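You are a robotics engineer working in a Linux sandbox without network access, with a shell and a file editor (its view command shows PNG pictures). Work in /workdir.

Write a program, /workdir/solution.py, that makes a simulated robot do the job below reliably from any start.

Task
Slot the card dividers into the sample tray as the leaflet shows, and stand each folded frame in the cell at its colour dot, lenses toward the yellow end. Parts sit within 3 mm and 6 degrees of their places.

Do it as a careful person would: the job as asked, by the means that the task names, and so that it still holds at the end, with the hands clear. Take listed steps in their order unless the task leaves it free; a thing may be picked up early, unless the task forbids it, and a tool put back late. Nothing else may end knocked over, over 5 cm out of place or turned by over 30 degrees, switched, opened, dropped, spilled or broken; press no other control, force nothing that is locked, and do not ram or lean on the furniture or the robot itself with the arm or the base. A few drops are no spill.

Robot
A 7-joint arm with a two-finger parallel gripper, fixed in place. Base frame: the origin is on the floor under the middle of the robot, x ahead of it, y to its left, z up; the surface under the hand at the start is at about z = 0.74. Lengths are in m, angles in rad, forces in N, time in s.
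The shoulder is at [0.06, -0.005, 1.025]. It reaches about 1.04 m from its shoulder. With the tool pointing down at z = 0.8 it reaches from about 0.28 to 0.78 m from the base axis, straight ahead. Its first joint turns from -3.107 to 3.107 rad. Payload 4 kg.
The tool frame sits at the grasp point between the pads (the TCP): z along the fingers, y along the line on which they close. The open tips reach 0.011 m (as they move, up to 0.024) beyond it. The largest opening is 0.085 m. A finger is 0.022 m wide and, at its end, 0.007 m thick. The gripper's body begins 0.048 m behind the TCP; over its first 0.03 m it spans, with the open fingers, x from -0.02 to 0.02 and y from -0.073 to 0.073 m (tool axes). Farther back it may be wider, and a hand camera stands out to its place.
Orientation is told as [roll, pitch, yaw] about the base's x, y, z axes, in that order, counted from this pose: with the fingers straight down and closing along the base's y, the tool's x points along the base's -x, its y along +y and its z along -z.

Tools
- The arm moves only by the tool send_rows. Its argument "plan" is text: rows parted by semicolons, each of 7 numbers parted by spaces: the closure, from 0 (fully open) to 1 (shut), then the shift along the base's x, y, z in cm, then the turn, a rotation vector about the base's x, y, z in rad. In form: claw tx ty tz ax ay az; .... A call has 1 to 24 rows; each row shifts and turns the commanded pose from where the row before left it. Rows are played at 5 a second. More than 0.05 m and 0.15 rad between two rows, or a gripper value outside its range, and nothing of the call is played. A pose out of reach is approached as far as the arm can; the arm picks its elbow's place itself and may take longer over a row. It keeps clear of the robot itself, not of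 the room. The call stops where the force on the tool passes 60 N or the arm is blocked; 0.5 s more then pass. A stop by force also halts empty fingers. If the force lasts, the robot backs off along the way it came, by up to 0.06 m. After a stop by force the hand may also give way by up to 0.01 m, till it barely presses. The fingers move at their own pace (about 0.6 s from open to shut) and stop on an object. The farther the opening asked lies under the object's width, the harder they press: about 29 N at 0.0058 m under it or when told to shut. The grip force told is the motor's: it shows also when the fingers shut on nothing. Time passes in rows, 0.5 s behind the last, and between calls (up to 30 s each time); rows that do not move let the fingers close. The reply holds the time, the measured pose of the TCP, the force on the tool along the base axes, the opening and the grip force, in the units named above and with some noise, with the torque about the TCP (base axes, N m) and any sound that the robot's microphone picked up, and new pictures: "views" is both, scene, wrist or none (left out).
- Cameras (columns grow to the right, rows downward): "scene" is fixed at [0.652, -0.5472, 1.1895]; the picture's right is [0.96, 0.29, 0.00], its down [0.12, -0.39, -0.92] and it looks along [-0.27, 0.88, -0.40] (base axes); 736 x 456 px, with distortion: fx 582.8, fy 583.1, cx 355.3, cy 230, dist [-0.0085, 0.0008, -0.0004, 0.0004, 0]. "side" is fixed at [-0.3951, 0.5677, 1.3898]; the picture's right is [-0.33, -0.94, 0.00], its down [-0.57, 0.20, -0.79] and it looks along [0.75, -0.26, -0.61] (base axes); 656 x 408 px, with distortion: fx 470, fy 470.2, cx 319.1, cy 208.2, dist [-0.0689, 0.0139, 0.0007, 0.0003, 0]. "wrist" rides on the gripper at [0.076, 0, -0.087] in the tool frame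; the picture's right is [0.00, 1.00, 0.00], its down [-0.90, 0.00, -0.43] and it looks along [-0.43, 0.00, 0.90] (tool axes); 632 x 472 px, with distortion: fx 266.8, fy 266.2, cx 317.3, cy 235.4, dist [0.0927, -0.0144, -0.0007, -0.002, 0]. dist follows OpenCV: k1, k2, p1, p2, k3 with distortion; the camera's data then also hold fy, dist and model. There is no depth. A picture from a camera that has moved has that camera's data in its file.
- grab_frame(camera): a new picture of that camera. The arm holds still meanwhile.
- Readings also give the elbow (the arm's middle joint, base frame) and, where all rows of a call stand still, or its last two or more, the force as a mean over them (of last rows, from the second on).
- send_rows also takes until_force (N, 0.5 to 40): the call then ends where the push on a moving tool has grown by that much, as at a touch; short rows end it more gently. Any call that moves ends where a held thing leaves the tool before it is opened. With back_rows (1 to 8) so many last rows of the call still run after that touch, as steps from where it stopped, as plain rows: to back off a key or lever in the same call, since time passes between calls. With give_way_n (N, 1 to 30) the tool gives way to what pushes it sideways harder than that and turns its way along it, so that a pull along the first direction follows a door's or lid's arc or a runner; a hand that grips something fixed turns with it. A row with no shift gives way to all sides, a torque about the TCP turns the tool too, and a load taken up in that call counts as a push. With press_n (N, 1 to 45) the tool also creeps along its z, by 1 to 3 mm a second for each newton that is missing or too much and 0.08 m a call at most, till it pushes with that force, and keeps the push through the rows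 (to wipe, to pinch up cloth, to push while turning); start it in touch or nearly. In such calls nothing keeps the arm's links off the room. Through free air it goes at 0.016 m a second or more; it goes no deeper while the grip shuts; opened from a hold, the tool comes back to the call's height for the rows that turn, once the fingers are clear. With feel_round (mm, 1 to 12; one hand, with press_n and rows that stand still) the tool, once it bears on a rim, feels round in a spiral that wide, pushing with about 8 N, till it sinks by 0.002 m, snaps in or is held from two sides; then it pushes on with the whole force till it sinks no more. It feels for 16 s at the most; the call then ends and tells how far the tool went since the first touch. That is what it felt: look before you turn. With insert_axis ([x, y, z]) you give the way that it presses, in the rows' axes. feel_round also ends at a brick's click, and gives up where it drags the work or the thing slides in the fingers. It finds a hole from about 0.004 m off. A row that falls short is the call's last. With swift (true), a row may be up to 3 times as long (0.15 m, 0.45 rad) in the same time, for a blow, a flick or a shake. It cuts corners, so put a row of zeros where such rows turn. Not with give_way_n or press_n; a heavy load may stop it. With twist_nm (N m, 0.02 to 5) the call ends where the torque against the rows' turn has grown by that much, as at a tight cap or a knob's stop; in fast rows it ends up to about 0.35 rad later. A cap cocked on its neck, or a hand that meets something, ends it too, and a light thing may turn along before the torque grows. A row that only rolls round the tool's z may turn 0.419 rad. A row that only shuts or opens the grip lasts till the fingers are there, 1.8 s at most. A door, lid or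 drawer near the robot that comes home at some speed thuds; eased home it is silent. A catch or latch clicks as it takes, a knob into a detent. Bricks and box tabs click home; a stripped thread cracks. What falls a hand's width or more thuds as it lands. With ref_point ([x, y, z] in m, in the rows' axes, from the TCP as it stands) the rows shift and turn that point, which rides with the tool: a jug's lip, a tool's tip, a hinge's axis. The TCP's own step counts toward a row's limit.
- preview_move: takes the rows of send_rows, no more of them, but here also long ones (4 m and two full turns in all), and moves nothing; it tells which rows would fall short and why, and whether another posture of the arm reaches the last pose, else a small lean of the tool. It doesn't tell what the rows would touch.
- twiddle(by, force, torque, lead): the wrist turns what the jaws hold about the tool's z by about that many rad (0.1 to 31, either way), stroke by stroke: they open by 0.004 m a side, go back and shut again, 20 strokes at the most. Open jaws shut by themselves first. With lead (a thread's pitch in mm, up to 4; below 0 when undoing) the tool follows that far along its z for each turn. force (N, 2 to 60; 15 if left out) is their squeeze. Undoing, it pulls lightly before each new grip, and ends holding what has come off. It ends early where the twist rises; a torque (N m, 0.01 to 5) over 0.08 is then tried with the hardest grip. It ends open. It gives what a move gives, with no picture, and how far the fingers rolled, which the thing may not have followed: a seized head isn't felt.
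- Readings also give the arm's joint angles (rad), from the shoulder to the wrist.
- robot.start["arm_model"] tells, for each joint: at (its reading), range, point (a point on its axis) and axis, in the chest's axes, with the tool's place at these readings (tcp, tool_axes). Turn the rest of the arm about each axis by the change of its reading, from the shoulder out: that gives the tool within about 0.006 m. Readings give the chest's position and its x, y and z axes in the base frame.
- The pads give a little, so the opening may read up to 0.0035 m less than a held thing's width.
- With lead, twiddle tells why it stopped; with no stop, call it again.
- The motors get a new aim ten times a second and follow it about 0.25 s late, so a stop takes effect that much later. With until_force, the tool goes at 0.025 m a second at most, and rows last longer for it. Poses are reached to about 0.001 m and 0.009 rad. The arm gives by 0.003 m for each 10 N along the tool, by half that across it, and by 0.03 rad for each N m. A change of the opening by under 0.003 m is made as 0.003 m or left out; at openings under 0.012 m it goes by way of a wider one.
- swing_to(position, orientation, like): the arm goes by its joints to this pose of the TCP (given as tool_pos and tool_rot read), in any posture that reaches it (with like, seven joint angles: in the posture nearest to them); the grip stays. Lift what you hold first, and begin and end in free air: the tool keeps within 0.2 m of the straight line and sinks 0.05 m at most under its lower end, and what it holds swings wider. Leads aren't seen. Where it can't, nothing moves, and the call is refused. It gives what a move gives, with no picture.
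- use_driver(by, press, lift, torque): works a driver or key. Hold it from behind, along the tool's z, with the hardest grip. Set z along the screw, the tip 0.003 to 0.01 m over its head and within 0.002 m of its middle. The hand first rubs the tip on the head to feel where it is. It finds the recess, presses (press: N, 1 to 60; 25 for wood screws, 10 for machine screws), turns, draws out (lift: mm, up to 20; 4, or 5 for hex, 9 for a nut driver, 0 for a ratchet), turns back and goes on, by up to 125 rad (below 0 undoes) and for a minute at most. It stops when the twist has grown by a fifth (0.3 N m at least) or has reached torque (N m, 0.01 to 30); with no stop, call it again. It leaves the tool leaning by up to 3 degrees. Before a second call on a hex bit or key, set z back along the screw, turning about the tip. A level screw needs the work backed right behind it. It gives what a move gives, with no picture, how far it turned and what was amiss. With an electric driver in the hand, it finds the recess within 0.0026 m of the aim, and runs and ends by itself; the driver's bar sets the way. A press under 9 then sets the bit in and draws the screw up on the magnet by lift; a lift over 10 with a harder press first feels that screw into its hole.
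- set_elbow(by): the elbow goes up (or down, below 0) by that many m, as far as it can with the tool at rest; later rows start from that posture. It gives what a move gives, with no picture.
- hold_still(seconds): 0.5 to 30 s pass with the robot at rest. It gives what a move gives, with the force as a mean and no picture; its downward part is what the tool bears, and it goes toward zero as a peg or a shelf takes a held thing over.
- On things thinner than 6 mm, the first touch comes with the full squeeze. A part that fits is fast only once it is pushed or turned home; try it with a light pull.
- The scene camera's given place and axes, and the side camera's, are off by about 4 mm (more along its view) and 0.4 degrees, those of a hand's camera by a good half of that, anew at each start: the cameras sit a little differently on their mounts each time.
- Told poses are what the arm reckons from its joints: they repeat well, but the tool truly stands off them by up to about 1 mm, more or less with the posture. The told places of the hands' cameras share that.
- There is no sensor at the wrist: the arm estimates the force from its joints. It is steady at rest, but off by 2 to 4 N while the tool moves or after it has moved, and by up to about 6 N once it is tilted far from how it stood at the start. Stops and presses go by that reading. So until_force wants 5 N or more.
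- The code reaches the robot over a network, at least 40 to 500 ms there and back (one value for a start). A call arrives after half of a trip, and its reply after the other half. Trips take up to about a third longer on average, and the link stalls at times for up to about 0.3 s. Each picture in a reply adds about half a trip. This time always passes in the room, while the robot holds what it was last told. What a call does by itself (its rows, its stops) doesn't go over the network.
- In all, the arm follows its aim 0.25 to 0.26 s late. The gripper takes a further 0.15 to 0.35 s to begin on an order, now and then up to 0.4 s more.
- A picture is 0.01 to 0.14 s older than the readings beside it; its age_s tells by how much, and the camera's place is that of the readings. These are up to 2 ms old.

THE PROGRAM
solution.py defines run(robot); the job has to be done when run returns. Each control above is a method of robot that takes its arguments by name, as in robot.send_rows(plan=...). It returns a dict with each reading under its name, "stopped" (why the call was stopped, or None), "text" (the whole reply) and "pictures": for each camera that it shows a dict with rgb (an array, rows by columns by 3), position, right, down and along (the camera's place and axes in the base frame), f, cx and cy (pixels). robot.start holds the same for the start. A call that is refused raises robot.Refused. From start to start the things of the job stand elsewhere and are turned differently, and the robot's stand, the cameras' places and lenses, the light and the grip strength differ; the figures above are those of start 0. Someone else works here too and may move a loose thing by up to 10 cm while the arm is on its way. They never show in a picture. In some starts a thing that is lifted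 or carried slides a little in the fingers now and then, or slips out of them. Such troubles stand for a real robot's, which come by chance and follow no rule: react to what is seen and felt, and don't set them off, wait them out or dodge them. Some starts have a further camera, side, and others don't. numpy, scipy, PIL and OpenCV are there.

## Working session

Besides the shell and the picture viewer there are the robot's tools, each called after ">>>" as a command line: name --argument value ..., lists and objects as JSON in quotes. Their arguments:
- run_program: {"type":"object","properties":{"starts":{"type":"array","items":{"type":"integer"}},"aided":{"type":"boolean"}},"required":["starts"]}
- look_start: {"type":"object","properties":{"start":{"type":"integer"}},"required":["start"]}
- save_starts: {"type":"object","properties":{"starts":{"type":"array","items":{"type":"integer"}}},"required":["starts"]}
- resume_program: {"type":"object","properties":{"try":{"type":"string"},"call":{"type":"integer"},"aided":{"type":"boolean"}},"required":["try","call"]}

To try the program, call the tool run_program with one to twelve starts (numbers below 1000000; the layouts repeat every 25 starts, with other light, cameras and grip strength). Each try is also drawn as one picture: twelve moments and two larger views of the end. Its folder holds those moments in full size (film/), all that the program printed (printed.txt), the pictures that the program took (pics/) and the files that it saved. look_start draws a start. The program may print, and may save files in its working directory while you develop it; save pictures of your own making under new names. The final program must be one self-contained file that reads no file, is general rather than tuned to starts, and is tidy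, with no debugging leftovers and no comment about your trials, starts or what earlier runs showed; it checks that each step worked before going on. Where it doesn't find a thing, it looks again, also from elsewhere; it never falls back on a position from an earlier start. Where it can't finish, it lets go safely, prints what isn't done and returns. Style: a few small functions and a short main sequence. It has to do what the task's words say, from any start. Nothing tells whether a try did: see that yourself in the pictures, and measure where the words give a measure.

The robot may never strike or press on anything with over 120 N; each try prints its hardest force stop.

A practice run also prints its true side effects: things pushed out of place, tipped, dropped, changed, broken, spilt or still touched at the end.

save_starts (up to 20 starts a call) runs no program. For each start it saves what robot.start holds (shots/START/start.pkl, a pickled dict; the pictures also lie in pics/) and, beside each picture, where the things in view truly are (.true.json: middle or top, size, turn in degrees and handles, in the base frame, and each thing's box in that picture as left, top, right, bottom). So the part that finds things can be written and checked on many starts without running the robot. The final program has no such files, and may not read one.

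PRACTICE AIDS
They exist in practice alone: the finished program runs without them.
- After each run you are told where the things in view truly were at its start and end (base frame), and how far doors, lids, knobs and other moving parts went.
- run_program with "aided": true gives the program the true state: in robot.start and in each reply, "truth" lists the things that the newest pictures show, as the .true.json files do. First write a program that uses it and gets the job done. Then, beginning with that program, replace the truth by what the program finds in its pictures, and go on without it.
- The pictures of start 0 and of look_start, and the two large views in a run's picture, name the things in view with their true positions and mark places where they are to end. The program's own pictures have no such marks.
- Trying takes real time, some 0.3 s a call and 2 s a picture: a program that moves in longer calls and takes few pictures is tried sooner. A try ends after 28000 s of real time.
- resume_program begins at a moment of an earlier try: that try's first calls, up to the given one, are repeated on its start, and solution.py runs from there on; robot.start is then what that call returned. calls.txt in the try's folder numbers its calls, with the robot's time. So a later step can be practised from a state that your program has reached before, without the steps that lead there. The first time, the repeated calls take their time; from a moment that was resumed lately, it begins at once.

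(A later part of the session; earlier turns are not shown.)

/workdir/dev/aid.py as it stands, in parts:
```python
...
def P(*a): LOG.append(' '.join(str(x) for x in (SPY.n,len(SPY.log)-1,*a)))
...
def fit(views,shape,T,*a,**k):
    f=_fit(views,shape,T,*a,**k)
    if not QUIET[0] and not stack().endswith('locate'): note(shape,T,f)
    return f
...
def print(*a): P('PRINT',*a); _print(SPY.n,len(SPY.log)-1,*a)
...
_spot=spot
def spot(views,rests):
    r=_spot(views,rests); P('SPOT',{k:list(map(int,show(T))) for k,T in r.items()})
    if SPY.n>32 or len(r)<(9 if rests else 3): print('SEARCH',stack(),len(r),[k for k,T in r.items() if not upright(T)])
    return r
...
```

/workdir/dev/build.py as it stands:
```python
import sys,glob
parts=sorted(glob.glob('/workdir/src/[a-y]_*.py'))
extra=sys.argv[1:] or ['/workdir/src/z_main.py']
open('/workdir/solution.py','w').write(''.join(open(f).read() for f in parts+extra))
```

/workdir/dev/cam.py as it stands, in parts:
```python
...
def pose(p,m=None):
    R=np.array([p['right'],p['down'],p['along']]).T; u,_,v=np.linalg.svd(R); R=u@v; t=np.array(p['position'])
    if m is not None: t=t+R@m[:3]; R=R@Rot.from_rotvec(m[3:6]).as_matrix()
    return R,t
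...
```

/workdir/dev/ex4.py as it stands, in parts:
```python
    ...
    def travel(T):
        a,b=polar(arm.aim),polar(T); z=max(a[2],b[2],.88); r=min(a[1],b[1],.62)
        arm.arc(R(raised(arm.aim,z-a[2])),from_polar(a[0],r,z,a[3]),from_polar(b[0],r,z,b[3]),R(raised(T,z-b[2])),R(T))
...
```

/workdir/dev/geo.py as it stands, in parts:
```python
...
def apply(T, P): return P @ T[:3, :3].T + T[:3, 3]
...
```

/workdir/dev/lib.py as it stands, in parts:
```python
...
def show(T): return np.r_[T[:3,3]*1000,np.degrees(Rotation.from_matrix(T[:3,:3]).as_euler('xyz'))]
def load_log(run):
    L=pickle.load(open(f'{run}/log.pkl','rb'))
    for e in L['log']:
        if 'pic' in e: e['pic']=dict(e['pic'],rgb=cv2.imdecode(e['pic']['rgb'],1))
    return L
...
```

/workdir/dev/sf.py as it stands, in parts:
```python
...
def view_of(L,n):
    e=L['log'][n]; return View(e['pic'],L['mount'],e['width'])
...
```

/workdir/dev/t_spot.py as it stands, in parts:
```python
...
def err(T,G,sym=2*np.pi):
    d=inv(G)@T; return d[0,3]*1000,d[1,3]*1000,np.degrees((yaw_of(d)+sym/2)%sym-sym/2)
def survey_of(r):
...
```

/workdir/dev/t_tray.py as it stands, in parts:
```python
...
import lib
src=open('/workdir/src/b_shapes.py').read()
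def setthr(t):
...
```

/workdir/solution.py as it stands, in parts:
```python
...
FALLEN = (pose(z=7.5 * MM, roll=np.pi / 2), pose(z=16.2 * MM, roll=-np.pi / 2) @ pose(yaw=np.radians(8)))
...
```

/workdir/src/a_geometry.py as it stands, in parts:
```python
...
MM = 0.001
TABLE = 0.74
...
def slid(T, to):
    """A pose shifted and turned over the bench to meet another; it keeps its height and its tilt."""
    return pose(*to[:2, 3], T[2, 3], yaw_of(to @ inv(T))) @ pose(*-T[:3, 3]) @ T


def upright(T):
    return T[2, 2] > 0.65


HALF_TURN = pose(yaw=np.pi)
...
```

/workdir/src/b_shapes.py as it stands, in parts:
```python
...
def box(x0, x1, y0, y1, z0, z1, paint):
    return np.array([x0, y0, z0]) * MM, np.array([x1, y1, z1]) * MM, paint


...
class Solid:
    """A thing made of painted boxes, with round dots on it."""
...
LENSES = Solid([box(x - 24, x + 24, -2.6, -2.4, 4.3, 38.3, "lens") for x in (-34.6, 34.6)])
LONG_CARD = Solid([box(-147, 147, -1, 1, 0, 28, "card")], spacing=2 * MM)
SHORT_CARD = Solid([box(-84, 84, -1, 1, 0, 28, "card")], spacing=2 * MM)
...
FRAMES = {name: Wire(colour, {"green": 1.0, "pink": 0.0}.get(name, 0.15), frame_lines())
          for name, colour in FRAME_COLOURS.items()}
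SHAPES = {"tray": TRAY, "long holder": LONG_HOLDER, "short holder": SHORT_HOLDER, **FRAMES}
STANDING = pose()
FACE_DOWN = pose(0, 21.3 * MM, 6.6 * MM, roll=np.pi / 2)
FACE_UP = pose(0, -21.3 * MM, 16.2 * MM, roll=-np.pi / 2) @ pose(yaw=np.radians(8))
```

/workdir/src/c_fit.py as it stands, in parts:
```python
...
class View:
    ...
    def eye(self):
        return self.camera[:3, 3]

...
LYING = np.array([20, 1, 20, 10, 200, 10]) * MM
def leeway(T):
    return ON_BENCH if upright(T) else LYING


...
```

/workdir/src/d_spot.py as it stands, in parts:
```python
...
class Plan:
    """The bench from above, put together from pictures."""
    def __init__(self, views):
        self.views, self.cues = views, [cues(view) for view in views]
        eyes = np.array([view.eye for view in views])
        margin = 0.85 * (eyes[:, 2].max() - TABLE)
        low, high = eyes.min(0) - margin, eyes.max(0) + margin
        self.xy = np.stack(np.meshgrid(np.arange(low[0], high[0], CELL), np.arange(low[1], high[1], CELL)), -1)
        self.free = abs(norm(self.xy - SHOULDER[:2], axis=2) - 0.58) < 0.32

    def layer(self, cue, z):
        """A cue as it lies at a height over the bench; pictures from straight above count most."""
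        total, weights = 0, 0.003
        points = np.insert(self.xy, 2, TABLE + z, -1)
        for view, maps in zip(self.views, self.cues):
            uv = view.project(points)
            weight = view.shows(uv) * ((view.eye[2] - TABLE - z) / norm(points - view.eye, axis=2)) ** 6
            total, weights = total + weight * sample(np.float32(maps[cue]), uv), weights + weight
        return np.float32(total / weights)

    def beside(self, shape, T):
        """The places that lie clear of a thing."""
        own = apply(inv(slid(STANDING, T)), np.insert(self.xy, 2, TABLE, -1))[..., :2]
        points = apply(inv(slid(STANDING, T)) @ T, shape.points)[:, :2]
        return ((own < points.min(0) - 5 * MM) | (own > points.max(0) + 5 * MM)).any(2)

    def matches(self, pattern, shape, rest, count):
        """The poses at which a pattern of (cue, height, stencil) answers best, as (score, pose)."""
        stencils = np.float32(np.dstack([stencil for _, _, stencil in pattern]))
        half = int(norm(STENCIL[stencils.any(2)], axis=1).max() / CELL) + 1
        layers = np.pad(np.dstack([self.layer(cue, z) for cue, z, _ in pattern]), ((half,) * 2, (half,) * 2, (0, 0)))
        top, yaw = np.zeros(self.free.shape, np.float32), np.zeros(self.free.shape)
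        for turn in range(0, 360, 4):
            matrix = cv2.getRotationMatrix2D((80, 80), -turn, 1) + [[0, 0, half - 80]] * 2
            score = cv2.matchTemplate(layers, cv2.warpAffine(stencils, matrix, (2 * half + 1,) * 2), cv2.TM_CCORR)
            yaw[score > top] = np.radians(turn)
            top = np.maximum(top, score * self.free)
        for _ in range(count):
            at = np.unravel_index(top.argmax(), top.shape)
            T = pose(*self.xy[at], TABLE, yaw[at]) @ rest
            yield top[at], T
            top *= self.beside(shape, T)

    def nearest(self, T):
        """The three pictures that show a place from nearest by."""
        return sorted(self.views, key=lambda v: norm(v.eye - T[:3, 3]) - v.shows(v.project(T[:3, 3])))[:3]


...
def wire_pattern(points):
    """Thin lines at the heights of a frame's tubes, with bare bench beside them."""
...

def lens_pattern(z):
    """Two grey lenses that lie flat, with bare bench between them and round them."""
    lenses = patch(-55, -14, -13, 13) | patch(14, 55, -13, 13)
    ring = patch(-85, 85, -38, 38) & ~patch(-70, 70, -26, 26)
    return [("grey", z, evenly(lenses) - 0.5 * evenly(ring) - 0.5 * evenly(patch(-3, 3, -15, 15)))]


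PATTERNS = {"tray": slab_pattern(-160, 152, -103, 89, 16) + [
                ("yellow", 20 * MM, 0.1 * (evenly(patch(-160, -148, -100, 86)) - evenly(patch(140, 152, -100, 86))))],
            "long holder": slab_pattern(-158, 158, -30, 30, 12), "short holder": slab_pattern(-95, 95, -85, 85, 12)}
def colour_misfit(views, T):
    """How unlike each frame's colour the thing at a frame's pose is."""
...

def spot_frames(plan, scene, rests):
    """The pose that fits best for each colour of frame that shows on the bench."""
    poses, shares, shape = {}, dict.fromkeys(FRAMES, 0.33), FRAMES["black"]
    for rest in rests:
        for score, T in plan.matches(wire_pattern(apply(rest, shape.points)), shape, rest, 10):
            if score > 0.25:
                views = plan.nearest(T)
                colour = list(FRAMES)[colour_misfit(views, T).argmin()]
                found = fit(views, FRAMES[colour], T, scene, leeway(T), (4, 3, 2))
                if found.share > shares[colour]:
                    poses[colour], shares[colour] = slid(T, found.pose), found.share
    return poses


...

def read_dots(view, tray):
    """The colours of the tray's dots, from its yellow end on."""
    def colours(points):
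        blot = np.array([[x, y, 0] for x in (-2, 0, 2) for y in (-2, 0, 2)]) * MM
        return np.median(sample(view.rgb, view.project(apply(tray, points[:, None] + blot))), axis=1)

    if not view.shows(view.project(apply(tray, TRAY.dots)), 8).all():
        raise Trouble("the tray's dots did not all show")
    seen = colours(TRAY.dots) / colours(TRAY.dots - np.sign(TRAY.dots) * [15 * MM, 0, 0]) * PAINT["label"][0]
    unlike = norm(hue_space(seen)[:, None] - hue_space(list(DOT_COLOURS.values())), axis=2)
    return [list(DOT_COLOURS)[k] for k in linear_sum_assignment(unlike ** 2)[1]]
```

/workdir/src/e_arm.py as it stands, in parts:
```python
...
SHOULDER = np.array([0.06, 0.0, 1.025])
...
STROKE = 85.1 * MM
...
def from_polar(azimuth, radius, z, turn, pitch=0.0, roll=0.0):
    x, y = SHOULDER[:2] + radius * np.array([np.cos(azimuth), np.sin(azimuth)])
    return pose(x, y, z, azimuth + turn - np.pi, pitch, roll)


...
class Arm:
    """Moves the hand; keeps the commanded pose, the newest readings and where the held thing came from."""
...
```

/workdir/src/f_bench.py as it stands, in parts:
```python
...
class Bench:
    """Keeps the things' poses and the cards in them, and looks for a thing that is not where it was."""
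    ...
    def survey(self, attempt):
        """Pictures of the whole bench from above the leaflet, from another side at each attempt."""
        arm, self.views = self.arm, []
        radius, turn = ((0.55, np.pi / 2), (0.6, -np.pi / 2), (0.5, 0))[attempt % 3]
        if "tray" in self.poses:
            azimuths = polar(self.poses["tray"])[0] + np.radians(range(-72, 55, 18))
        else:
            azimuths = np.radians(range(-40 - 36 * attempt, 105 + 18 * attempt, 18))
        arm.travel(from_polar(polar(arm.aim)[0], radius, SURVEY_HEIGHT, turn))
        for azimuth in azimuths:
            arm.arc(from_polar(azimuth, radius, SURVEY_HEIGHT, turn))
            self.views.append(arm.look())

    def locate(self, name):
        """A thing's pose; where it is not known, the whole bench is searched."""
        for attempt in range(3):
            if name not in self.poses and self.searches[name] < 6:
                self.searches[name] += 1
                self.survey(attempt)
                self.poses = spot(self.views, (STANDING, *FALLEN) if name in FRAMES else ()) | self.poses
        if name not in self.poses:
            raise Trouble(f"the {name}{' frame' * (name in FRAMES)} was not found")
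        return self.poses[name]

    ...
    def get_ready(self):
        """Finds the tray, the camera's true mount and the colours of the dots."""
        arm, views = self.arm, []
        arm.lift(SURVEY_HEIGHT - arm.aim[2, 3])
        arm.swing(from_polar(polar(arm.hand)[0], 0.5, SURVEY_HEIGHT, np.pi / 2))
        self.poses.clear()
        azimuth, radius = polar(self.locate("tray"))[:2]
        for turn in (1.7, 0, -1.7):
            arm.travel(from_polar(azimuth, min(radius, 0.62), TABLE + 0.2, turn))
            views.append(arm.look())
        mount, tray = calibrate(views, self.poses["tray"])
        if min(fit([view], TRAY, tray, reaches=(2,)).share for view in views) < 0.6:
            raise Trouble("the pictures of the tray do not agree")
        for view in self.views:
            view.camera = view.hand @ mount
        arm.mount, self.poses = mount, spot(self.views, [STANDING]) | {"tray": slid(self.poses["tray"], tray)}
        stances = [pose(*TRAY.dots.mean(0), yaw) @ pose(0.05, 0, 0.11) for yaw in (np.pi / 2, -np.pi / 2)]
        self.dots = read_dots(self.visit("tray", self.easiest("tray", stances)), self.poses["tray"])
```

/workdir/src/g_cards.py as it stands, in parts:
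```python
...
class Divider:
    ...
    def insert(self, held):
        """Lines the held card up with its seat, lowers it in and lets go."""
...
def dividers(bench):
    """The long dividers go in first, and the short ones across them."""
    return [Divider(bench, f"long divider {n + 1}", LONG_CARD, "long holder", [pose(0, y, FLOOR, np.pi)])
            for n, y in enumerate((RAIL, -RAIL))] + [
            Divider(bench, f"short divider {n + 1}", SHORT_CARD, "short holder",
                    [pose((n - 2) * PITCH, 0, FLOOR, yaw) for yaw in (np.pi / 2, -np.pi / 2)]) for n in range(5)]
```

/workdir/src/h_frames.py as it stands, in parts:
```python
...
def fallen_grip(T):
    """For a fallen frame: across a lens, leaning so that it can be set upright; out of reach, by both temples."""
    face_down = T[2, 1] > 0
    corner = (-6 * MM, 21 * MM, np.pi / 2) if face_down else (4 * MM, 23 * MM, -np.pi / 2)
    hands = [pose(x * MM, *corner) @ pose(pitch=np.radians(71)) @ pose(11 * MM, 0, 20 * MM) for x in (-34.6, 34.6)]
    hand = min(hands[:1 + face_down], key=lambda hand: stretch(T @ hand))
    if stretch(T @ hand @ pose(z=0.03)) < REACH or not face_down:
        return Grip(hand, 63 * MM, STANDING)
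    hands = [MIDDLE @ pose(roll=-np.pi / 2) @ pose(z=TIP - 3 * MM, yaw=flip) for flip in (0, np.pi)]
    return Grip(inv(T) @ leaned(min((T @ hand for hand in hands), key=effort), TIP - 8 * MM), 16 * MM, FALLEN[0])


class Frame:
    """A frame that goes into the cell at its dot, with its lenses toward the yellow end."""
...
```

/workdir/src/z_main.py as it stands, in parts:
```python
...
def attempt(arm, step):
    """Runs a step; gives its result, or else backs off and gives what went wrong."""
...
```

```bash
cd /workdir; python3 - <<'E'
p='src/d_spot.py'; s=open(p).read()
def rep(a,b):
    global s
    assert s.count(a)==1,(a,s.count(a)); s=s.replace(a,b)
rep("""        self.free = abs(norm(self.xy - SHOULDER[:2], axis=2) - 0.58) < 0.32
""","""        self.in_reach = abs(norm(self.xy - SHOULDER[:2], axis=2) - 0.58) < 0.32
        self.free = np.ones_like(self.in_reach)
""")
rep("return np.float32(total / weights)","return np.float32(self.free * total / weights)")
rep("""        own = apply(inv(slid(STANDING, T)), np.insert(self.xy, 2, TABLE, -1))[..., :2]
        points = apply(inv(slid(STANDING, T)) @ T, shape.points)[:, :2]
        return ((own < points.min(0) - 5 * MM) | (own > points.max(0) + 5 * MM)).any(2)
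""","""        own, points = apply(inv(T), np.insert(self.xy, 2, TABLE, -1))[..., :2], shape.points[:, :2]
        return ((own < points.min(0) - 5 * MM) | (own > points.max(0) + 5 * MM)).any(2)
""")
rep('''    def matches(self, pattern, shape, rest, count):
        """The poses at which a pattern of (cue, height, stencil) answers best, as (score, pose)."""''','''    def matches(self, pattern, shape, count, least):
        """The poses at which a pattern of (cue, height, stencil) answers best, and with that score at least."""''')
rep("score * self.free)","score * self.free * self.in_reach)")
rep("""            T = pose(*self.xy[at], TABLE, yaw[at]) @ rest
            yield top[at], T
            top *= self.beside(shape, T)
""","""            if top[at] > least:
                T = pose(*self.xy[at], TABLE, yaw[at])
                yield T
                top *= self.beside(shape, T)
""")
old=s[s.index("def spot_frames"):s.index("def read_dots")]
s=s.replace(old,'''def spot_frames(plan, scene):
    """The pose that fits best for each colour of frame that stands or lies on the bench."""
    poses, shares = {}, dict.fromkeys(FRAMES, 0.33)
    guesses = list(plan.matches(wire_pattern(FRAMES["black"].points), FRAMES["black"], 10, 0.25))
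    guesses += [T @ flip @ rest for T in plan.matches(lens_pattern(), FOOTPRINT, 8, 0.4)
                for flip in (np.eye(4), HALF_TURN) for rest in (FACE_DOWN, FACE_UP)]
    for T in guesses:
        views = plan.nearest(T)
        colour = list(FRAMES)[colour_misfit(views, T).argmin()]
        found = fit(views, FRAMES[colour], T, scene, leeway(T), (4, 3, 2))
        if found.share > shares[colour]:
            poses[colour], shares[colour] = slid(T, found.pose), found.share
    return poses


def spot(views):
    """The poses of the tray, the holders and the frames in pictures of the bench."""
    plan, poses = Plan(views), {}
    for name, pattern in PATTERNS.items():
        for T in plan.matches(pattern, SHAPES[name], 1, 0.78):
            poses[name] = slid(T, fit(plan.nearest(T), SHAPES[name], T, reaches=(5, 3, 2)).pose)
            plan.free &= plan.beside(SHAPES[name], T)
    return poses | spot_frames(plan, [(SHAPES[name], T) for name, T in poses.items()])


''')
rep("def lens_pattern(z):","def lens_pattern():")
rep('[("grey", z, evenly','[("grey", 5 * MM, evenly')
open(p,'w').write(s)
p='src/b_shapes.py'; s=open(p).read()
rep("LONG_CARD = Solid(",'FOOTPRINT = Solid([box(-65, 65, -25, 25, 0, 5, "lens")])     # of a fallen frame\nLONG_CARD = Solid(')
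open(p,'w').write(s)
p='src/f_bench.py'; s=open(p).read()
rep("spot(self.views, (STANDING, *FALLEN) if name in FRAMES else ())","spot(self.views)")
rep("spot(self.views, [STANDING])","spot(self.views)")
open(p,'w').write(s)
p='src/h_frames.py'; s=open(p).read()
rep("FALLEN[0]","FACE_DOWN")
open(p,'w').write(s)
p='dev/aid.py'; s=open(p).read()
rep("def spot(views,rests):\n    r=_spot(views,rests);","def spot(views):\n    QUIET[0]=1; r=_spot(views); QUIET[0]=0;")
rep("if SPY.n>32 or len(r)<(9 if rests else 3):","if SPY.n>32 or len(r)<9:")
open(p,'w').write(s)
E
cat dev/t_spot2.py; ls runs/011_start10 runs/011_start10/pics | head -20
```

```text
from t_spot import *
def one(r):
    cv2.setNumThreads(1)
    views,G=survey_of(r); t0=time.time(); P=spot(views,[STANDING]); out=r[14:]
    for n in SHAPES:
        out+=' %s(%.0f %.0f %.0f)'%(n[:3],*err(P[n],G[n],np.pi if 'holder' in n else 2*np.pi)) if n in P else ' MISSING '+n
    L=pickle.load(open(r+'/log.pkl','rb')); E=[e for e in L['log'] if e['tag']=='calibrate']
    vs=[View(dict(e['pic'],rgb=cv2.imdecode(e['pic']['rgb'],1)),L['mount'],e['width']) for e in E]
    d=read_dots(vs,G['tray'])
    return out+' dots '+('ok' if d==list(FRAMES) else str(d))+' t %.0f'%(time.time()-t0)
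if __name__=='__main__':
    R=sorted(sum([glob.glob(f'/workdir/runs/{a}*') for a in sys.argv[1:]],[]))
    for o in Pool(2).imap(one,R): print(o,flush=True)
runs/011_start10:
calls.txt
film
film.png
log.pkl
log.txt
pics
printed.txt
solution.py

runs/011_start10/pics:
000_scene.json
000_scene.png
000_side.json
000_side.png
000_wrist.json
000_wrist.png
006_wrist.json
006_wrist.png
009_wrist.json
```

```bash
cd /workdir/dev; sed -n 1,22p t_spot.py; cat > t_spot2.py <<'E'
from t_spot import *
def one(r):
    cv2.setNumThreads(1)
    views,G=survey_of(r); t0=time.time(); P=spot(views); out=r[14:]
    for n in SHAPES:
        out+=' %s(%.0f %.0f %.0f)'%(n[:3],*err(P[n],G[n],np.pi if 'holder' in n else 2*np.pi))+' LYING'*(not upright(P[n])) if n in P else ' MISSING '+n
    return out+' t %.0f'%(time.time()-t0)
if __name__=='__main__':
    R=sorted(sum([glob.glob(f'/workdir/runs/{a}*') for a in sys.argv[1:]],[]))
    for o in Pool(2).imap(one,R): print(o,flush=True)
E
export OMP_NUM_THREADS=1; time python3 t_spot2.py 010 011; cat > t_x.py <<'E'
from sf import *
L=load_log('/workdir/runs/014_start15')
for a in (13,31,39):
    print({k:show(T).round().astype(int).tolist() for k,T in spot([view_of(L,n) for n in range(a,a+8)]).items() if k in FRAMES})
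E
python3 t_x.py
```

```text
from lib import *
import time
from multiprocessing import Pool
def err(T,G,sym=2*np.pi):
    d=inv(G)@T; return d[0,3]*1000,d[1,3]*1000,np.degrees((yaw_of(d)+sym/2)%sym-sym/2)
def survey_of(r):
    L=pickle.load(open(r+'/log.pkl','rb')); E=L['log'][:9]
    views=[View(dict(e['pic'],rgb=cv2.imdecode(e['pic']['rgb'],1)),MOUNT,e['width']) for e in E]
    S=L['start']; G={}
    G['tray']=tpose([t for t in S if t['name']=='sample tray'][0])
    for n in ('long','short'):
        c=[t for t in S if t['name']==n+' card divider']; G[n+' holder']=pose(*np.mean([t['centre'][:2] for t in c],0),TABLE,np.radians(c[0]['yaw']))
    for c,t in zip(FRAMES,[t for t in S if t['name']=='sample frame']): G[c]=tpose(t)
    return views,G
def one(r):
    cv2.setNumThreads(1)
    views,G=survey_of(r); t0=time.time(); plan=Plan(views); out=r[14:]
    for n,p in PATTERNS.items():
        m=plan.matches(p,1); sc,T=m[0]; plan.occupy(SHAPES[n],T)
        out+=' %s %.2f'%(n[:2],sc)+('(%.0f %.0f %.0f)'%err(T,G[n],np.pi if 'holder' in n else 2*np.pi) if n in G else '')
    t1=time.time(); out+=' |'
    for sc,T in plan.matches(wire_pattern(FRAMES['red'].points),9):
010_start1 tra(-1 3 -0) lon(-0 4 -0) sho(3 1 -1) bla(-3 1 -0) red(2 -2 -0) bro(0 -3 0) blu(2 1 0) pin(2 -1 -0) gre(-2 0 -1) t 26
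010_start19 tra(-2 -2 0) lon(-1 -2 -0) sho(-2 1 0) bla(1 -3 -1) red(-1 3 0) bro(-3 1 1) blu(-4 -0 1) pin(-1 2 0) gre(-0 2 0) t 27
010_start2 tra(-3 -1 0) lon(-1 -0 1) sho(-2 3 1) bla(1 -4 -0) red(-1 -3 0) bro(3 1 1) blu(1 -3 -0) pin(2 2 -0) gre(-1 -3 -0) t 27
010_start20 tra(-1 -0 0) lon(-2 1 -0) sho(0 2 0) bla(0 -2 -1) red(-0 -2 0) bro(0 -2 -0) blu(-1 -2 -0) pin(-0 1 0) gre(-1 -3 -0) t 24
010_start3 tra(0 -3 0) lon(-1 0 -0) sho(-2 -2 0) bla(-3 2 -0) red(-1 1 0) bro(-2 -1 -0) blu(2 -2 0) pin(-3 0 0) gre(2 -3 -0) t 27
010_start6 tra(-2 -1 0) lon(-2 -1 -0) sho(-2 1 0) bla(1 -3 0) red(-1 2 -0) bro(-4 -1 0) blu(0 -3 0) pin(-2 2 1) gre(-1 4 2) t 27
011_start10 tra(0 -2 -0) lon(-0 -2 -1) sho(0 -2 -0) bla(2 -0 -1) red(1 -2 -0) bro(2 -1 -0) blu(0 2 0) pin(3 -1 -0) gre(2 -2 0) t 26
011_start11 tra(0 -3 -0) lon(-0 -2 -1) sho(-2 -1 -0) bla(-3 2 -0) red(3 -2 -0) bro(5 1 0) blu(3 -2 -1) pin(-2 1 -0) gre(-3 3 1) t 25
011_start12 tra(2 -1 -0) lon(3 -0 -0) sho(1 -3 -0) bla(-0 -2 1) red(-0 2 0) bro(1 2 1) blu(1 0 0) pin(0 -3 0) gre(1 -1 1) t 26
011_start13 tra(1 -5 0) lon(1 -3 -0) sho(-3 -4 0) bla(-1 6 0) red(4 -0 -1) bro(4 -5 -0) blu(4 1 0) pin(-5 -1 -0) gre(4 -2 -1) t 25
011_start14 tra(-2 1 -0) lon(-2 3 -0) sho(1 2 0) bla(-2 1 0) red(-3 0 -0) bro(-1 -3 0) blu(3 -0 0) pin(-2 1 -0) gre(-2 -0 -1) t 22
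011_start19 tra(-2 -2 0) lon(-1 -2 -0) sho(-2 1 0) bla(1 -3 -1) red(-1 2 0) bro(-3 1 1) blu(-3 -0 1) pin(-1 2 0) gre(-0 2 1) t 22
011_start4 tra(-1 0 -0) lon(-1 4 -0) sho(0 0 -1) bla(0 -1 -0) red(-1 -1 0) bro(1 -1 -1) blu(-0 -1 -0) pin(0 -1 0) gre(0 1 4) t 20
011_start5 tra(0 -4 -0) lon(-0 -5 -0) sho(-1 -3 0) bla(-4 0 0) red(2 -2 -0) bro(3 -2 0) blu(1 3 1) pin(-3 1 0) gre(3 -2 -0) t 20
011_start6 tra(-2 -1 0) lon(-2 -1 -0) sho(-2 1 0) bla(1 -3 0) red(-1 2 -0) bro(-4 -1 0) blu(0 -3 0) pin(-2 2 1) gre(-1 4 1) t 20
011_start7 tra(-1 -3 -0) lon(-2 -2 0) sho(-2 1 -0) bla(4 -2 -0) red(-1 -3 -0) bro(2 -3 -0) blu(1 -3 -0) pin(-2 2 -0) gre(3 -3 -0) t 20
011_start8 tra(-2 -4 -0) lon(-3 -2 0) sho(-4 0 0) bla(7 -5 -0) red(-3 3 0) bro(-7 0 0) blu(-2 4 0) pin(2 -5 -0) gre(6 -4 -0) t 22
011_start9 tra(2 -2 -0) lon(2 -2 -0) sho(-1 -2 0) bla(-2 3 1) red(3 0 -0) bro(3 -2 0) blu(-3 -2 -0) pin(2 0 0) gre(-3 -0 -0) t 22
{'red': [522, 115, 740, 0, 0, -136], 'black': [625, 235, 747, 90, 0, 42], 'blue': [657, 21, 747, 90, 0, -47], 'brown': [810, 107, 747, 90, 0, 100], 'pink': [685, 360, 747, 90, 0, 95]}
{'red': [523, 115, 740, 0, 0, -136], 'blue': [658, 22, 747, 90, 0, -47], 'black': [625, 234, 747, 90, 0, 43], 'pink': [684, 360, 747, 90, 0, 97], 'brown': [809, 107, 747, 90, 0, 100], 'green': [577, 69, 747, 90, 0, -143]}
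{'red': [523, 115, 740, 0, 0, -136], 'black': [624, 235, 747, 90, 0, 44], 'blue': [658, 22, 747, 90, 0, -47]}
real	3m35.290s
user	6m51.573s
sys	0m3.441s
```

```bash
cd /workdir; sed -i 's/(0.6, -np.pi \/ 2), (0.5, 0))/(0.6, -np.pi \/ 2), (0.55, 2.3))/' src/f_bench.py; grep -n "2.3" src/f_bench.py; cat > dev/x_right.py <<'E'

def _run(robot):
    arm = Arm(robot); bench = Bench(arm)
    bench.cards = {"tray": [(d.card, d.seat) for d in dividers(bench)], "long holder": [], "short holder": []}
    arm.claw = 1 - arm.width / STROKE
    arm.travel(from_polar(0.3, 0.55, 0.95, 0))
    bench.get_ready()
    for c in ("blue", "brown"):
        f = Frame(bench, c, list(FRAMES).index(c))
        print(c, attempt(arm, f.move), attempt(arm, f.is_home))
E
python3 dev/build.py src/z_main.py dev/aid.py dev/x_right.py
```

```text
25:        radius, turn = ((0.55, np.pi / 2), (0.6, -np.pi / 2), (0.55, 2.3))[attempt % 3]
```

>>> resume_program --try "013_start15" --call 327 --aided true

```text
start 15: the program ran to its end; ended at 741 s after 95 calls; force stops 0; side effects: none; picture: runs/015_start15/film.png
truly, at the start (base frame, m): sample tray middle [0.459, 0.345, 0.75], turned -46.0 degrees; long card divider middle [0.269, 0.252, 0.758], turned -49.0 degrees; long card divider middle [0.298, 0.277, 0.758], turned -49.0 degrees; short card divider middle [0.223, 0.667, 0.758], turned 26.0 degrees; short card divider middle [0.239, 0.635, 0.758], turned 26.0 degrees; short card divider middle [0.255, 0.602, 0.758], turned 26.0 degrees; short card divider middle [0.27, 0.57, 0.758], turned 26.0 degrees; short card divider middle [0.286, 0.537, 0.758], turned 26.0 degrees; sample frame middle [0.621, 0.241, 0.761], turned 40.0 degrees; sample frame middle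 [0.517, 0.117, 0.761], turned -147.0 degrees; sample frame middle [0.808, 0.116, 0.761], turned 90.0 degrees; sample frame middle [0.667, 0.003, 0.761], turned -73.0 degrees; sample frame middle [0.688, 0.357, 0.761], turned 104.0 degrees; sample frame middle [0.576, 0.064, 0.761], turned -142.0 degrees; steel test ball middle [0.146, 0.425, 0.752], turned -77.0 degrees; odds tin middle [0.146, 0.425, 0.749], turned -77.0 degrees
truly, at the end (base frame, m): sample tray middle [0.459, 0.344, 0.75], turned -46.0 degrees; long card divider middle [0.519, 0.399, 0.758], turned 134.0 degrees; long card divider middle [0.413, 0.295, 0.758], turned 134.0 degrees; short card divider middle [0.536, 0.276, 0.758], turned 44.0 degrees; short card divider middle [0.501, 0.311, 0.758], turned 44.0 degrees; short card divider middle [0.466, 0.346, 0.758], turned 44.0 degrees; short card divider middle [0.432, 0.382, 0.758], turned 44.0 degrees; short card divider middle [0.397, 0.417, 0.758], turned 44.0 degrees; sample frame middle [0.638, 0.218, 0.747], turned 42.0 degrees; sample frame middle [0.521, 0.115, 0.761], turned -136.0 degrees; sample frame middle [0.255, 0.6, 0.76], turned -106.0 degrees; sample frame middle [0.48, 0.333, 0.765], turned -135.0 degrees; sample frame middle [0.705, 0.361, 0.747], turned 95.0 degrees; sample frame middle [0.563, 0.087, 0.747], turned -143.0 degrees; right temple middle [0.481, 0.327, 0.77], turned to 0.0 degrees (shut 0.0, open 90.0); left temple middle [0.493, 0.325, 0.77], turned to 8.0 degrees (shut 8.0, open 90.0)
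truly, parts that move: left temple turns from 8 (shut) to 90 (open) degrees: 8 at the start, 8 to 8.1 on the way, 8 at the end; right temple turns from 0 (shut) to 90 (open) degrees: -0 at the start, -0 to 1.2 on the way, 0 at the end; left temple turns from 8 (shut) to 90 (open) degrees: 8.1 at the start, 8.1 to 8.1 on the way, 8.1 at the end; left temple turns from 8 (shut) to 90 (open) degrees: 8 at the start, 8 to 8 on the way, 8 at the end
28 11 SEARCH get_ready 8 ['black', 'blue', 'pink', 'brown']
40 14 STAGE blue frame
68 19 blue (None, None) (np.True_, None)
77 21 STAGE brown frame
91 23 TROUBLE take/pinch the fingers met something on their way down
95 24 brown (None, 'the fingers met something on their way down') (False, None)
TILTED sample frame [0.638, 0.218, 0.747] 42.0 90 [0.74, 0.753]
TILTED sample frame [0.255, 0.6, 0.76] -106.0 90 [0.753, 0.766]
TILTED sample frame [0.705, 0.361, 0.747] 95.0 90 [0.74, 0.753]
TILTED sample frame [0.563, 0.087, 0.747] -143.0 90 [0.74, 0.753]
again [] dots True pics 25 calls 95 time 740.8
```

```bash
cd /workdir; tail -n +6 runs/015_start15/log.txt | cut -c1-300; cd dev; python3 sf.py 015 13,14,15,16,22,23 1.2
```

```text
28 11 PRINT SEARCH get_ready 8 ['black', 'blue', 'pink', 'brown']
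30 12 get_ready/visit tray 0.98 0.92 450 d [-0.53  0.14  0.35 -0.08 -0.16 -0.01] true 0.4 -1.5 -0.4 yaw -0.5 tilt 0
30 12 get_ready/visit tray 0.98 0.92 450 d [-0.53  0.14  0.35 -0.08 -0.16 -0.01] true 0.4 -1.5 -0.4 yaw -0.5 tilt 0
30 12 MOVE blue frame
33 13 take/visit blue 0.63 0.66 273 d [-0.15  0.55  0.71 -0.41  0.12  0.29] true -1.6 -0.5 0.7 yaw -0.3 tilt 90
37 13 take/pinch/feel z 24.7 F [-1.0, 0.9, 2.0] w 62.9 None 
38 13 take/pinch/grip/open_to z 23.8 F [-0.5, 1.0, -1.4] w 60.1 None 
40 14 take/in_hand blue 0.66 0.72 236 d [ 1.4   0.77  0.55 -0.39 -0.2  -0.55] true -1.1 -2.0 0.2 yaw 0.4 tilt 90
40 14 PRINT STAGE blue frame
43 15 stage/carry/visit shold 0.71 0.79 44 d [ 1.15  2.01 -0.   -0.    0.   -0.  ] 
43 15 stage/carry/visit shold 0.69 0.79 43 d [ 1.2   1.91 -0.    0.   -0.   -0.08] 
43 15 stage/carry/in_hand blue 0.67 0.68 238 d [ 0.07 -0.12 -0.04  0.71  0.19  0.  ] true 0.2 -0.8 0.2 yaw 0.1 tilt 1
45 15 stage/carry/set_down/feel z 30.0 F [-0.3, -0.3, -1.4] w 59.6 stopped in row 9: the force on the tool changed by as much as was asked; the commanded pose now lies on the ro 
50 16 take/visit blue 0.87 0.92 312 d [-0.34 -2.17 -0.14 -0.09 -0.01 -0.15] true 0.3 1.7 0.1 yaw 0.2 tilt 0
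56 16 take/pinch/feel z 60.3 F [1.4, -0.1, -1.5] w 33.2 None 
57 16 take/pinch/grip/open_to z 60.3 F [1.4, 0.0, -1.4] w 23.9 None 
59 17 take/in_hand blue 0.94 0.83 318 d [ 0.33  0.3   0.32  2.09 -0.75  0.91] true -0.1 -0.1 0.2 yaw 0.2 tilt 2
61 18 carry/visit tray 0.91 0.96 189 d [ 0.35 -0.87  0.32 -0.03 -0.03  0.07] true 0.1 -0.6 -0.3 yaw -0.5 tilt 0
61 18 carry/visit tray 0.90 0.96 187 d [ 0.36 -0.91  0.32 -0.03 -0.03  0.07] true 0.1 -0.6 -0.3 yaw -0.5 tilt 0
61 18 carry/in_hand blue 0.91 0.83 307 d [ 0.29  0.06 -0.5   0.09 -0.51  0.38] true 0.7 0.8 -0.5 yaw 0.2 tilt 1
64 18 carry/set_down/feel z 50.5 F [0.3, 0.4, 2.8] w 23.9 None 
68 19 is_home/is_home/visit tray 1.00 1.00 271 d [-0.11  0.69  0.52 -0.06 -0.01 -0.07] true 0.2 -1.3 -0.5 yaw -0.5 tilt 0
68 19 is_home/is_home/visit tray 1.00 1.00 271 d [-0.11  0.7   0.52 -0.06 -0.01 -0.07] true 0.2 -1.3 -0.5 yaw -0.5 tilt 0
68 19 is_home/is_home blue 0.89 0.15 326 d [-1.33  0.86  0.14 -0.02  0.01  0.83] true 2.3 0.2 -0.1 yaw -0.3 tilt 0
68 19 HOME blue frame True
68 19 PRINT blue (None, None) (np.True_, None)
68 19 MOVE brown frame
70 20 take/visit brown 0.73 0.69 284 d [ 0.05  0.49 -0.99  0.1  -0.04 -0.24] true -0.3 -0.5 -0.9 yaw 0.2 tilt 90
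74 20 take/pinch/feel z 32.5 F [-0.6, -0.2, -1.2] w 15.5 None 
75 20 take/pinch/grip/open_to z 37.7 F [-1.0, -0.3, 3.9] w 6.4 None 
77 21 take/in_hand brown 0.67 0.72 180 d [  0.06   0.1    3.13 -12.65  -0.12  -0.06] true 0.0 -12.5 17.9 yaw 0.3 tilt 77
77 21 take/in_hand brown 0.68 0.71 182 d [ 0.08  3.31  2.75 -6.19 -0.11 -0.  ] true -0.0 -12.4 17.9 yaw 0.3 tilt 77
77 21 take/in_hand brown 0.68 0.66 181 d [ 0.1   6.55  2.74  0.24 -0.12  0.01] true -0.0 -12.3 17.9 yaw 0.2 tilt 77
77 21 PRINT STAGE brown frame
80 22 stage/carry/visit shold 0.96 0.96 112 d [-0.95 -1.91  0.96  0.09  0.05  0.01] 
80 22 stage/carry/visit shold 0.96 0.96 112 d [-0.95 -1.91  0.96  0.09  0.05  0.01] 
80 22 stage/carry/in_hand brown 0.64 0.58 172 d [-0.55 -0.45  0.04 -0.62 -0.   -0.25] true 1.4 -1.7 -0.6 yaw -0.0 tilt 91
83 22 stage/carry/set_down/feel z 46.2 F [1.1, -0.9, -3.1] w 6.0 stopped in row 10: the force on the tool changed by as much as was asked; the commanded pose now lies on the r 
87 23 take/visit brown 0.62 0.59 268 d [ 0.28  0.99  0.65 -0.71  0.1   0.01] true 0.3 -1.0 -1.0 yaw -0.0 tilt 90
91 23 take/pinch/feel z 54.7 F [-0.8, 0.6, -1.8] w 63.6 stopped in row 6: the force on the tool changed by as much as was asked; the commanded pose now lies on the ro 
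91 23 PRINT TROUBLE take/pinch the fingers met something on their way down
95 24 is_home/is_home/visit tray 1.00 1.00 299 d [ 0.42 -0.19  0.39 -0.05 -0.02  0.  ] true -0.3 -1.1 -0.4 yaw -0.5 tilt 0
95 24 is_home/is_home/visit tray 1.00 1.00 299 d [ 0.42 -0.19  0.39 -0.05 -0.02  0.  ] true -0.3 -1.1 -0.4 yaw -0.5 tilt 0
95 24 is_home/is_home brown 0.13 0.71 38 d [ 5.33 -3.44 -0.   -0.01 -0.    0.32] true -4.2 53.9 0.0 yaw 0.2 tilt 0
95 24 HOME brown frame False
95 24 PRINT brown (None, 'the fingers met something on their way down') (False, None)
```

View /workdir/v/m.jpg

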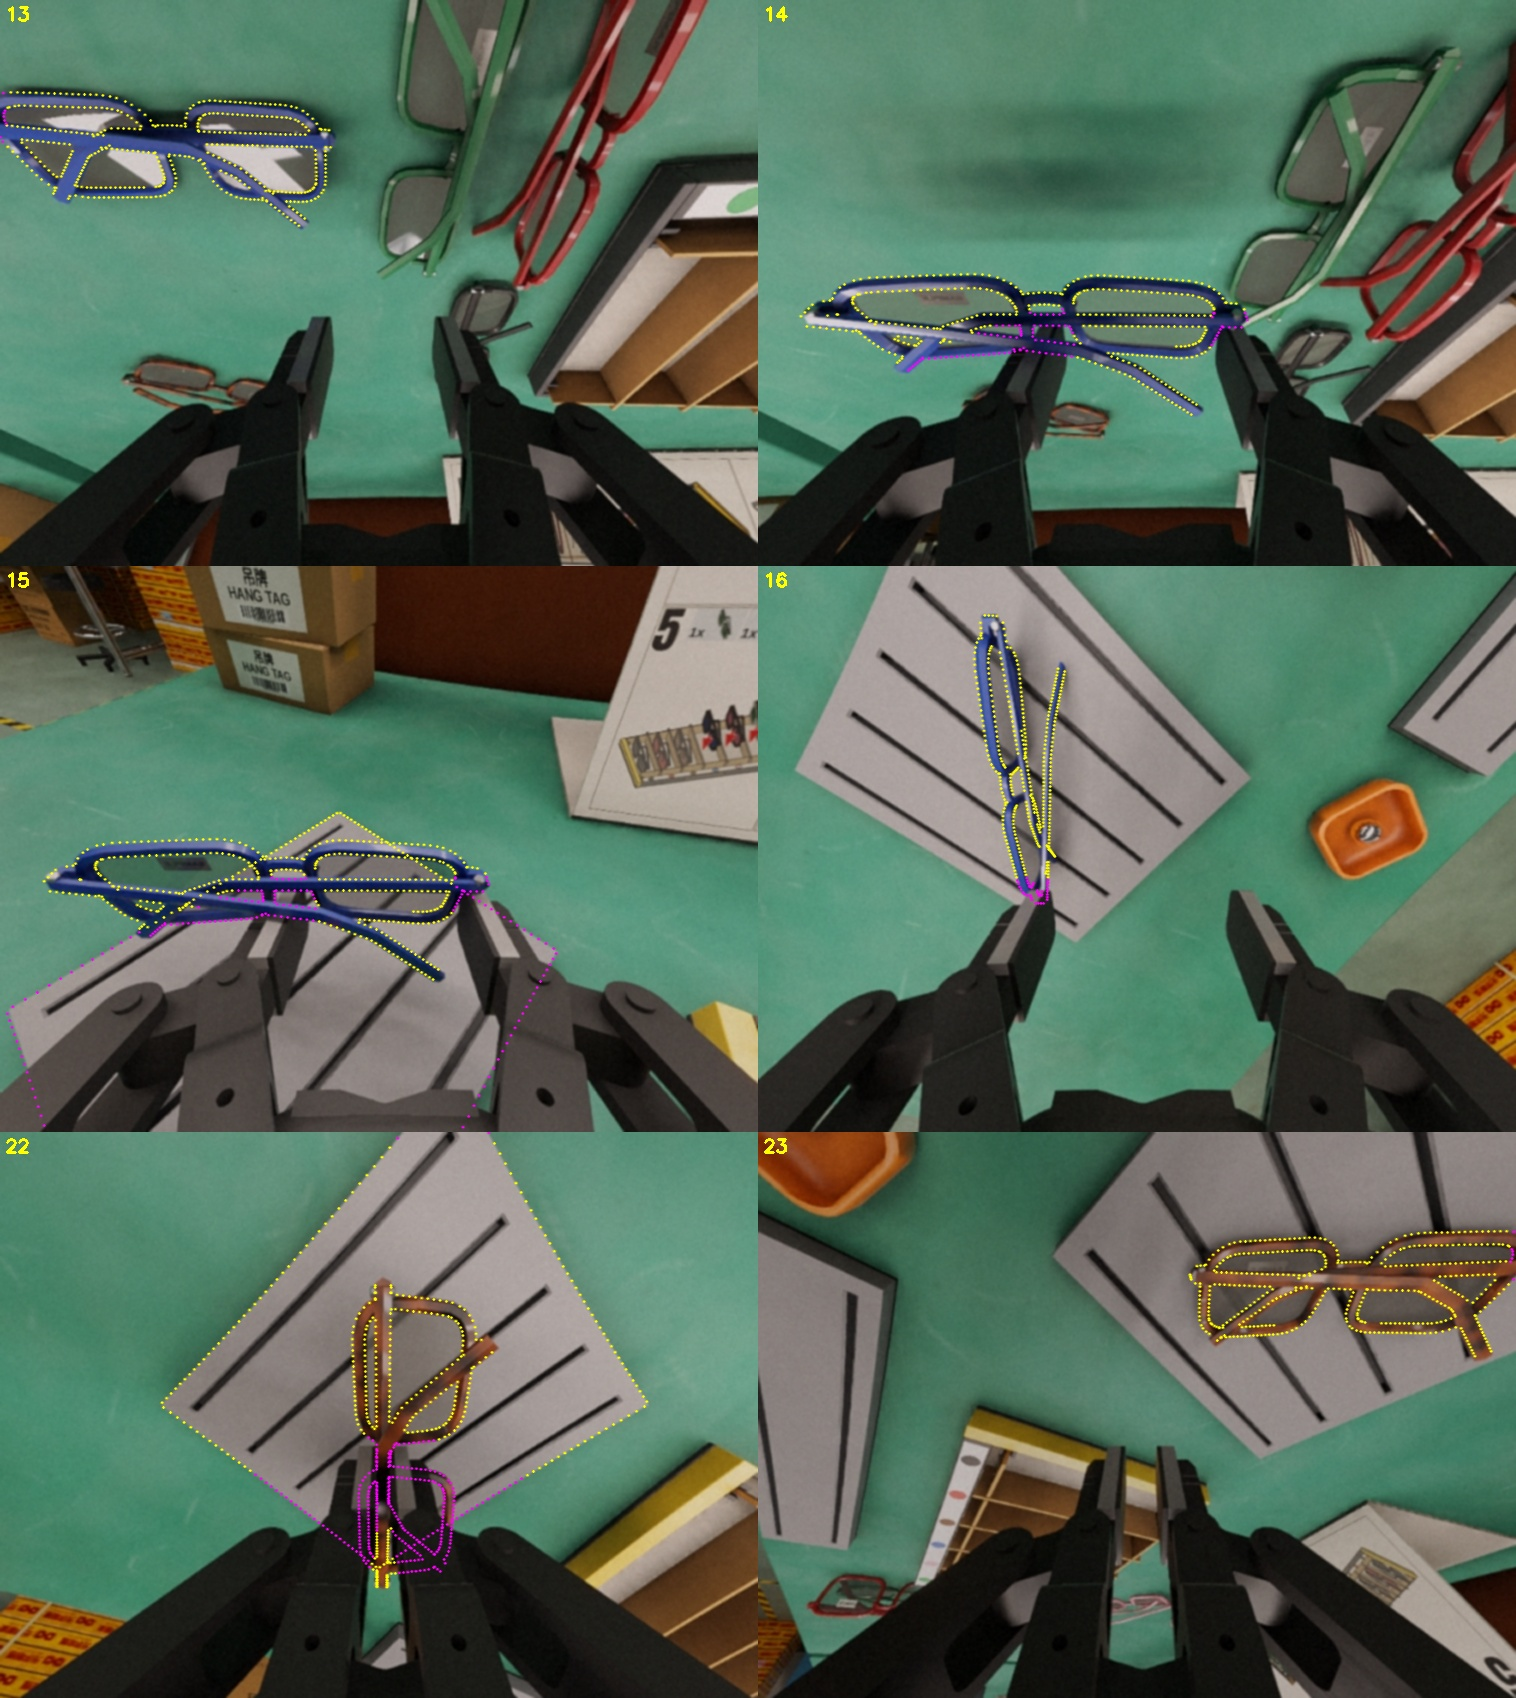

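```bash
cd /workdir/dev; python3 sf.py 015 19 3 blue 100,40,540,300
```

```text
(no output)
```

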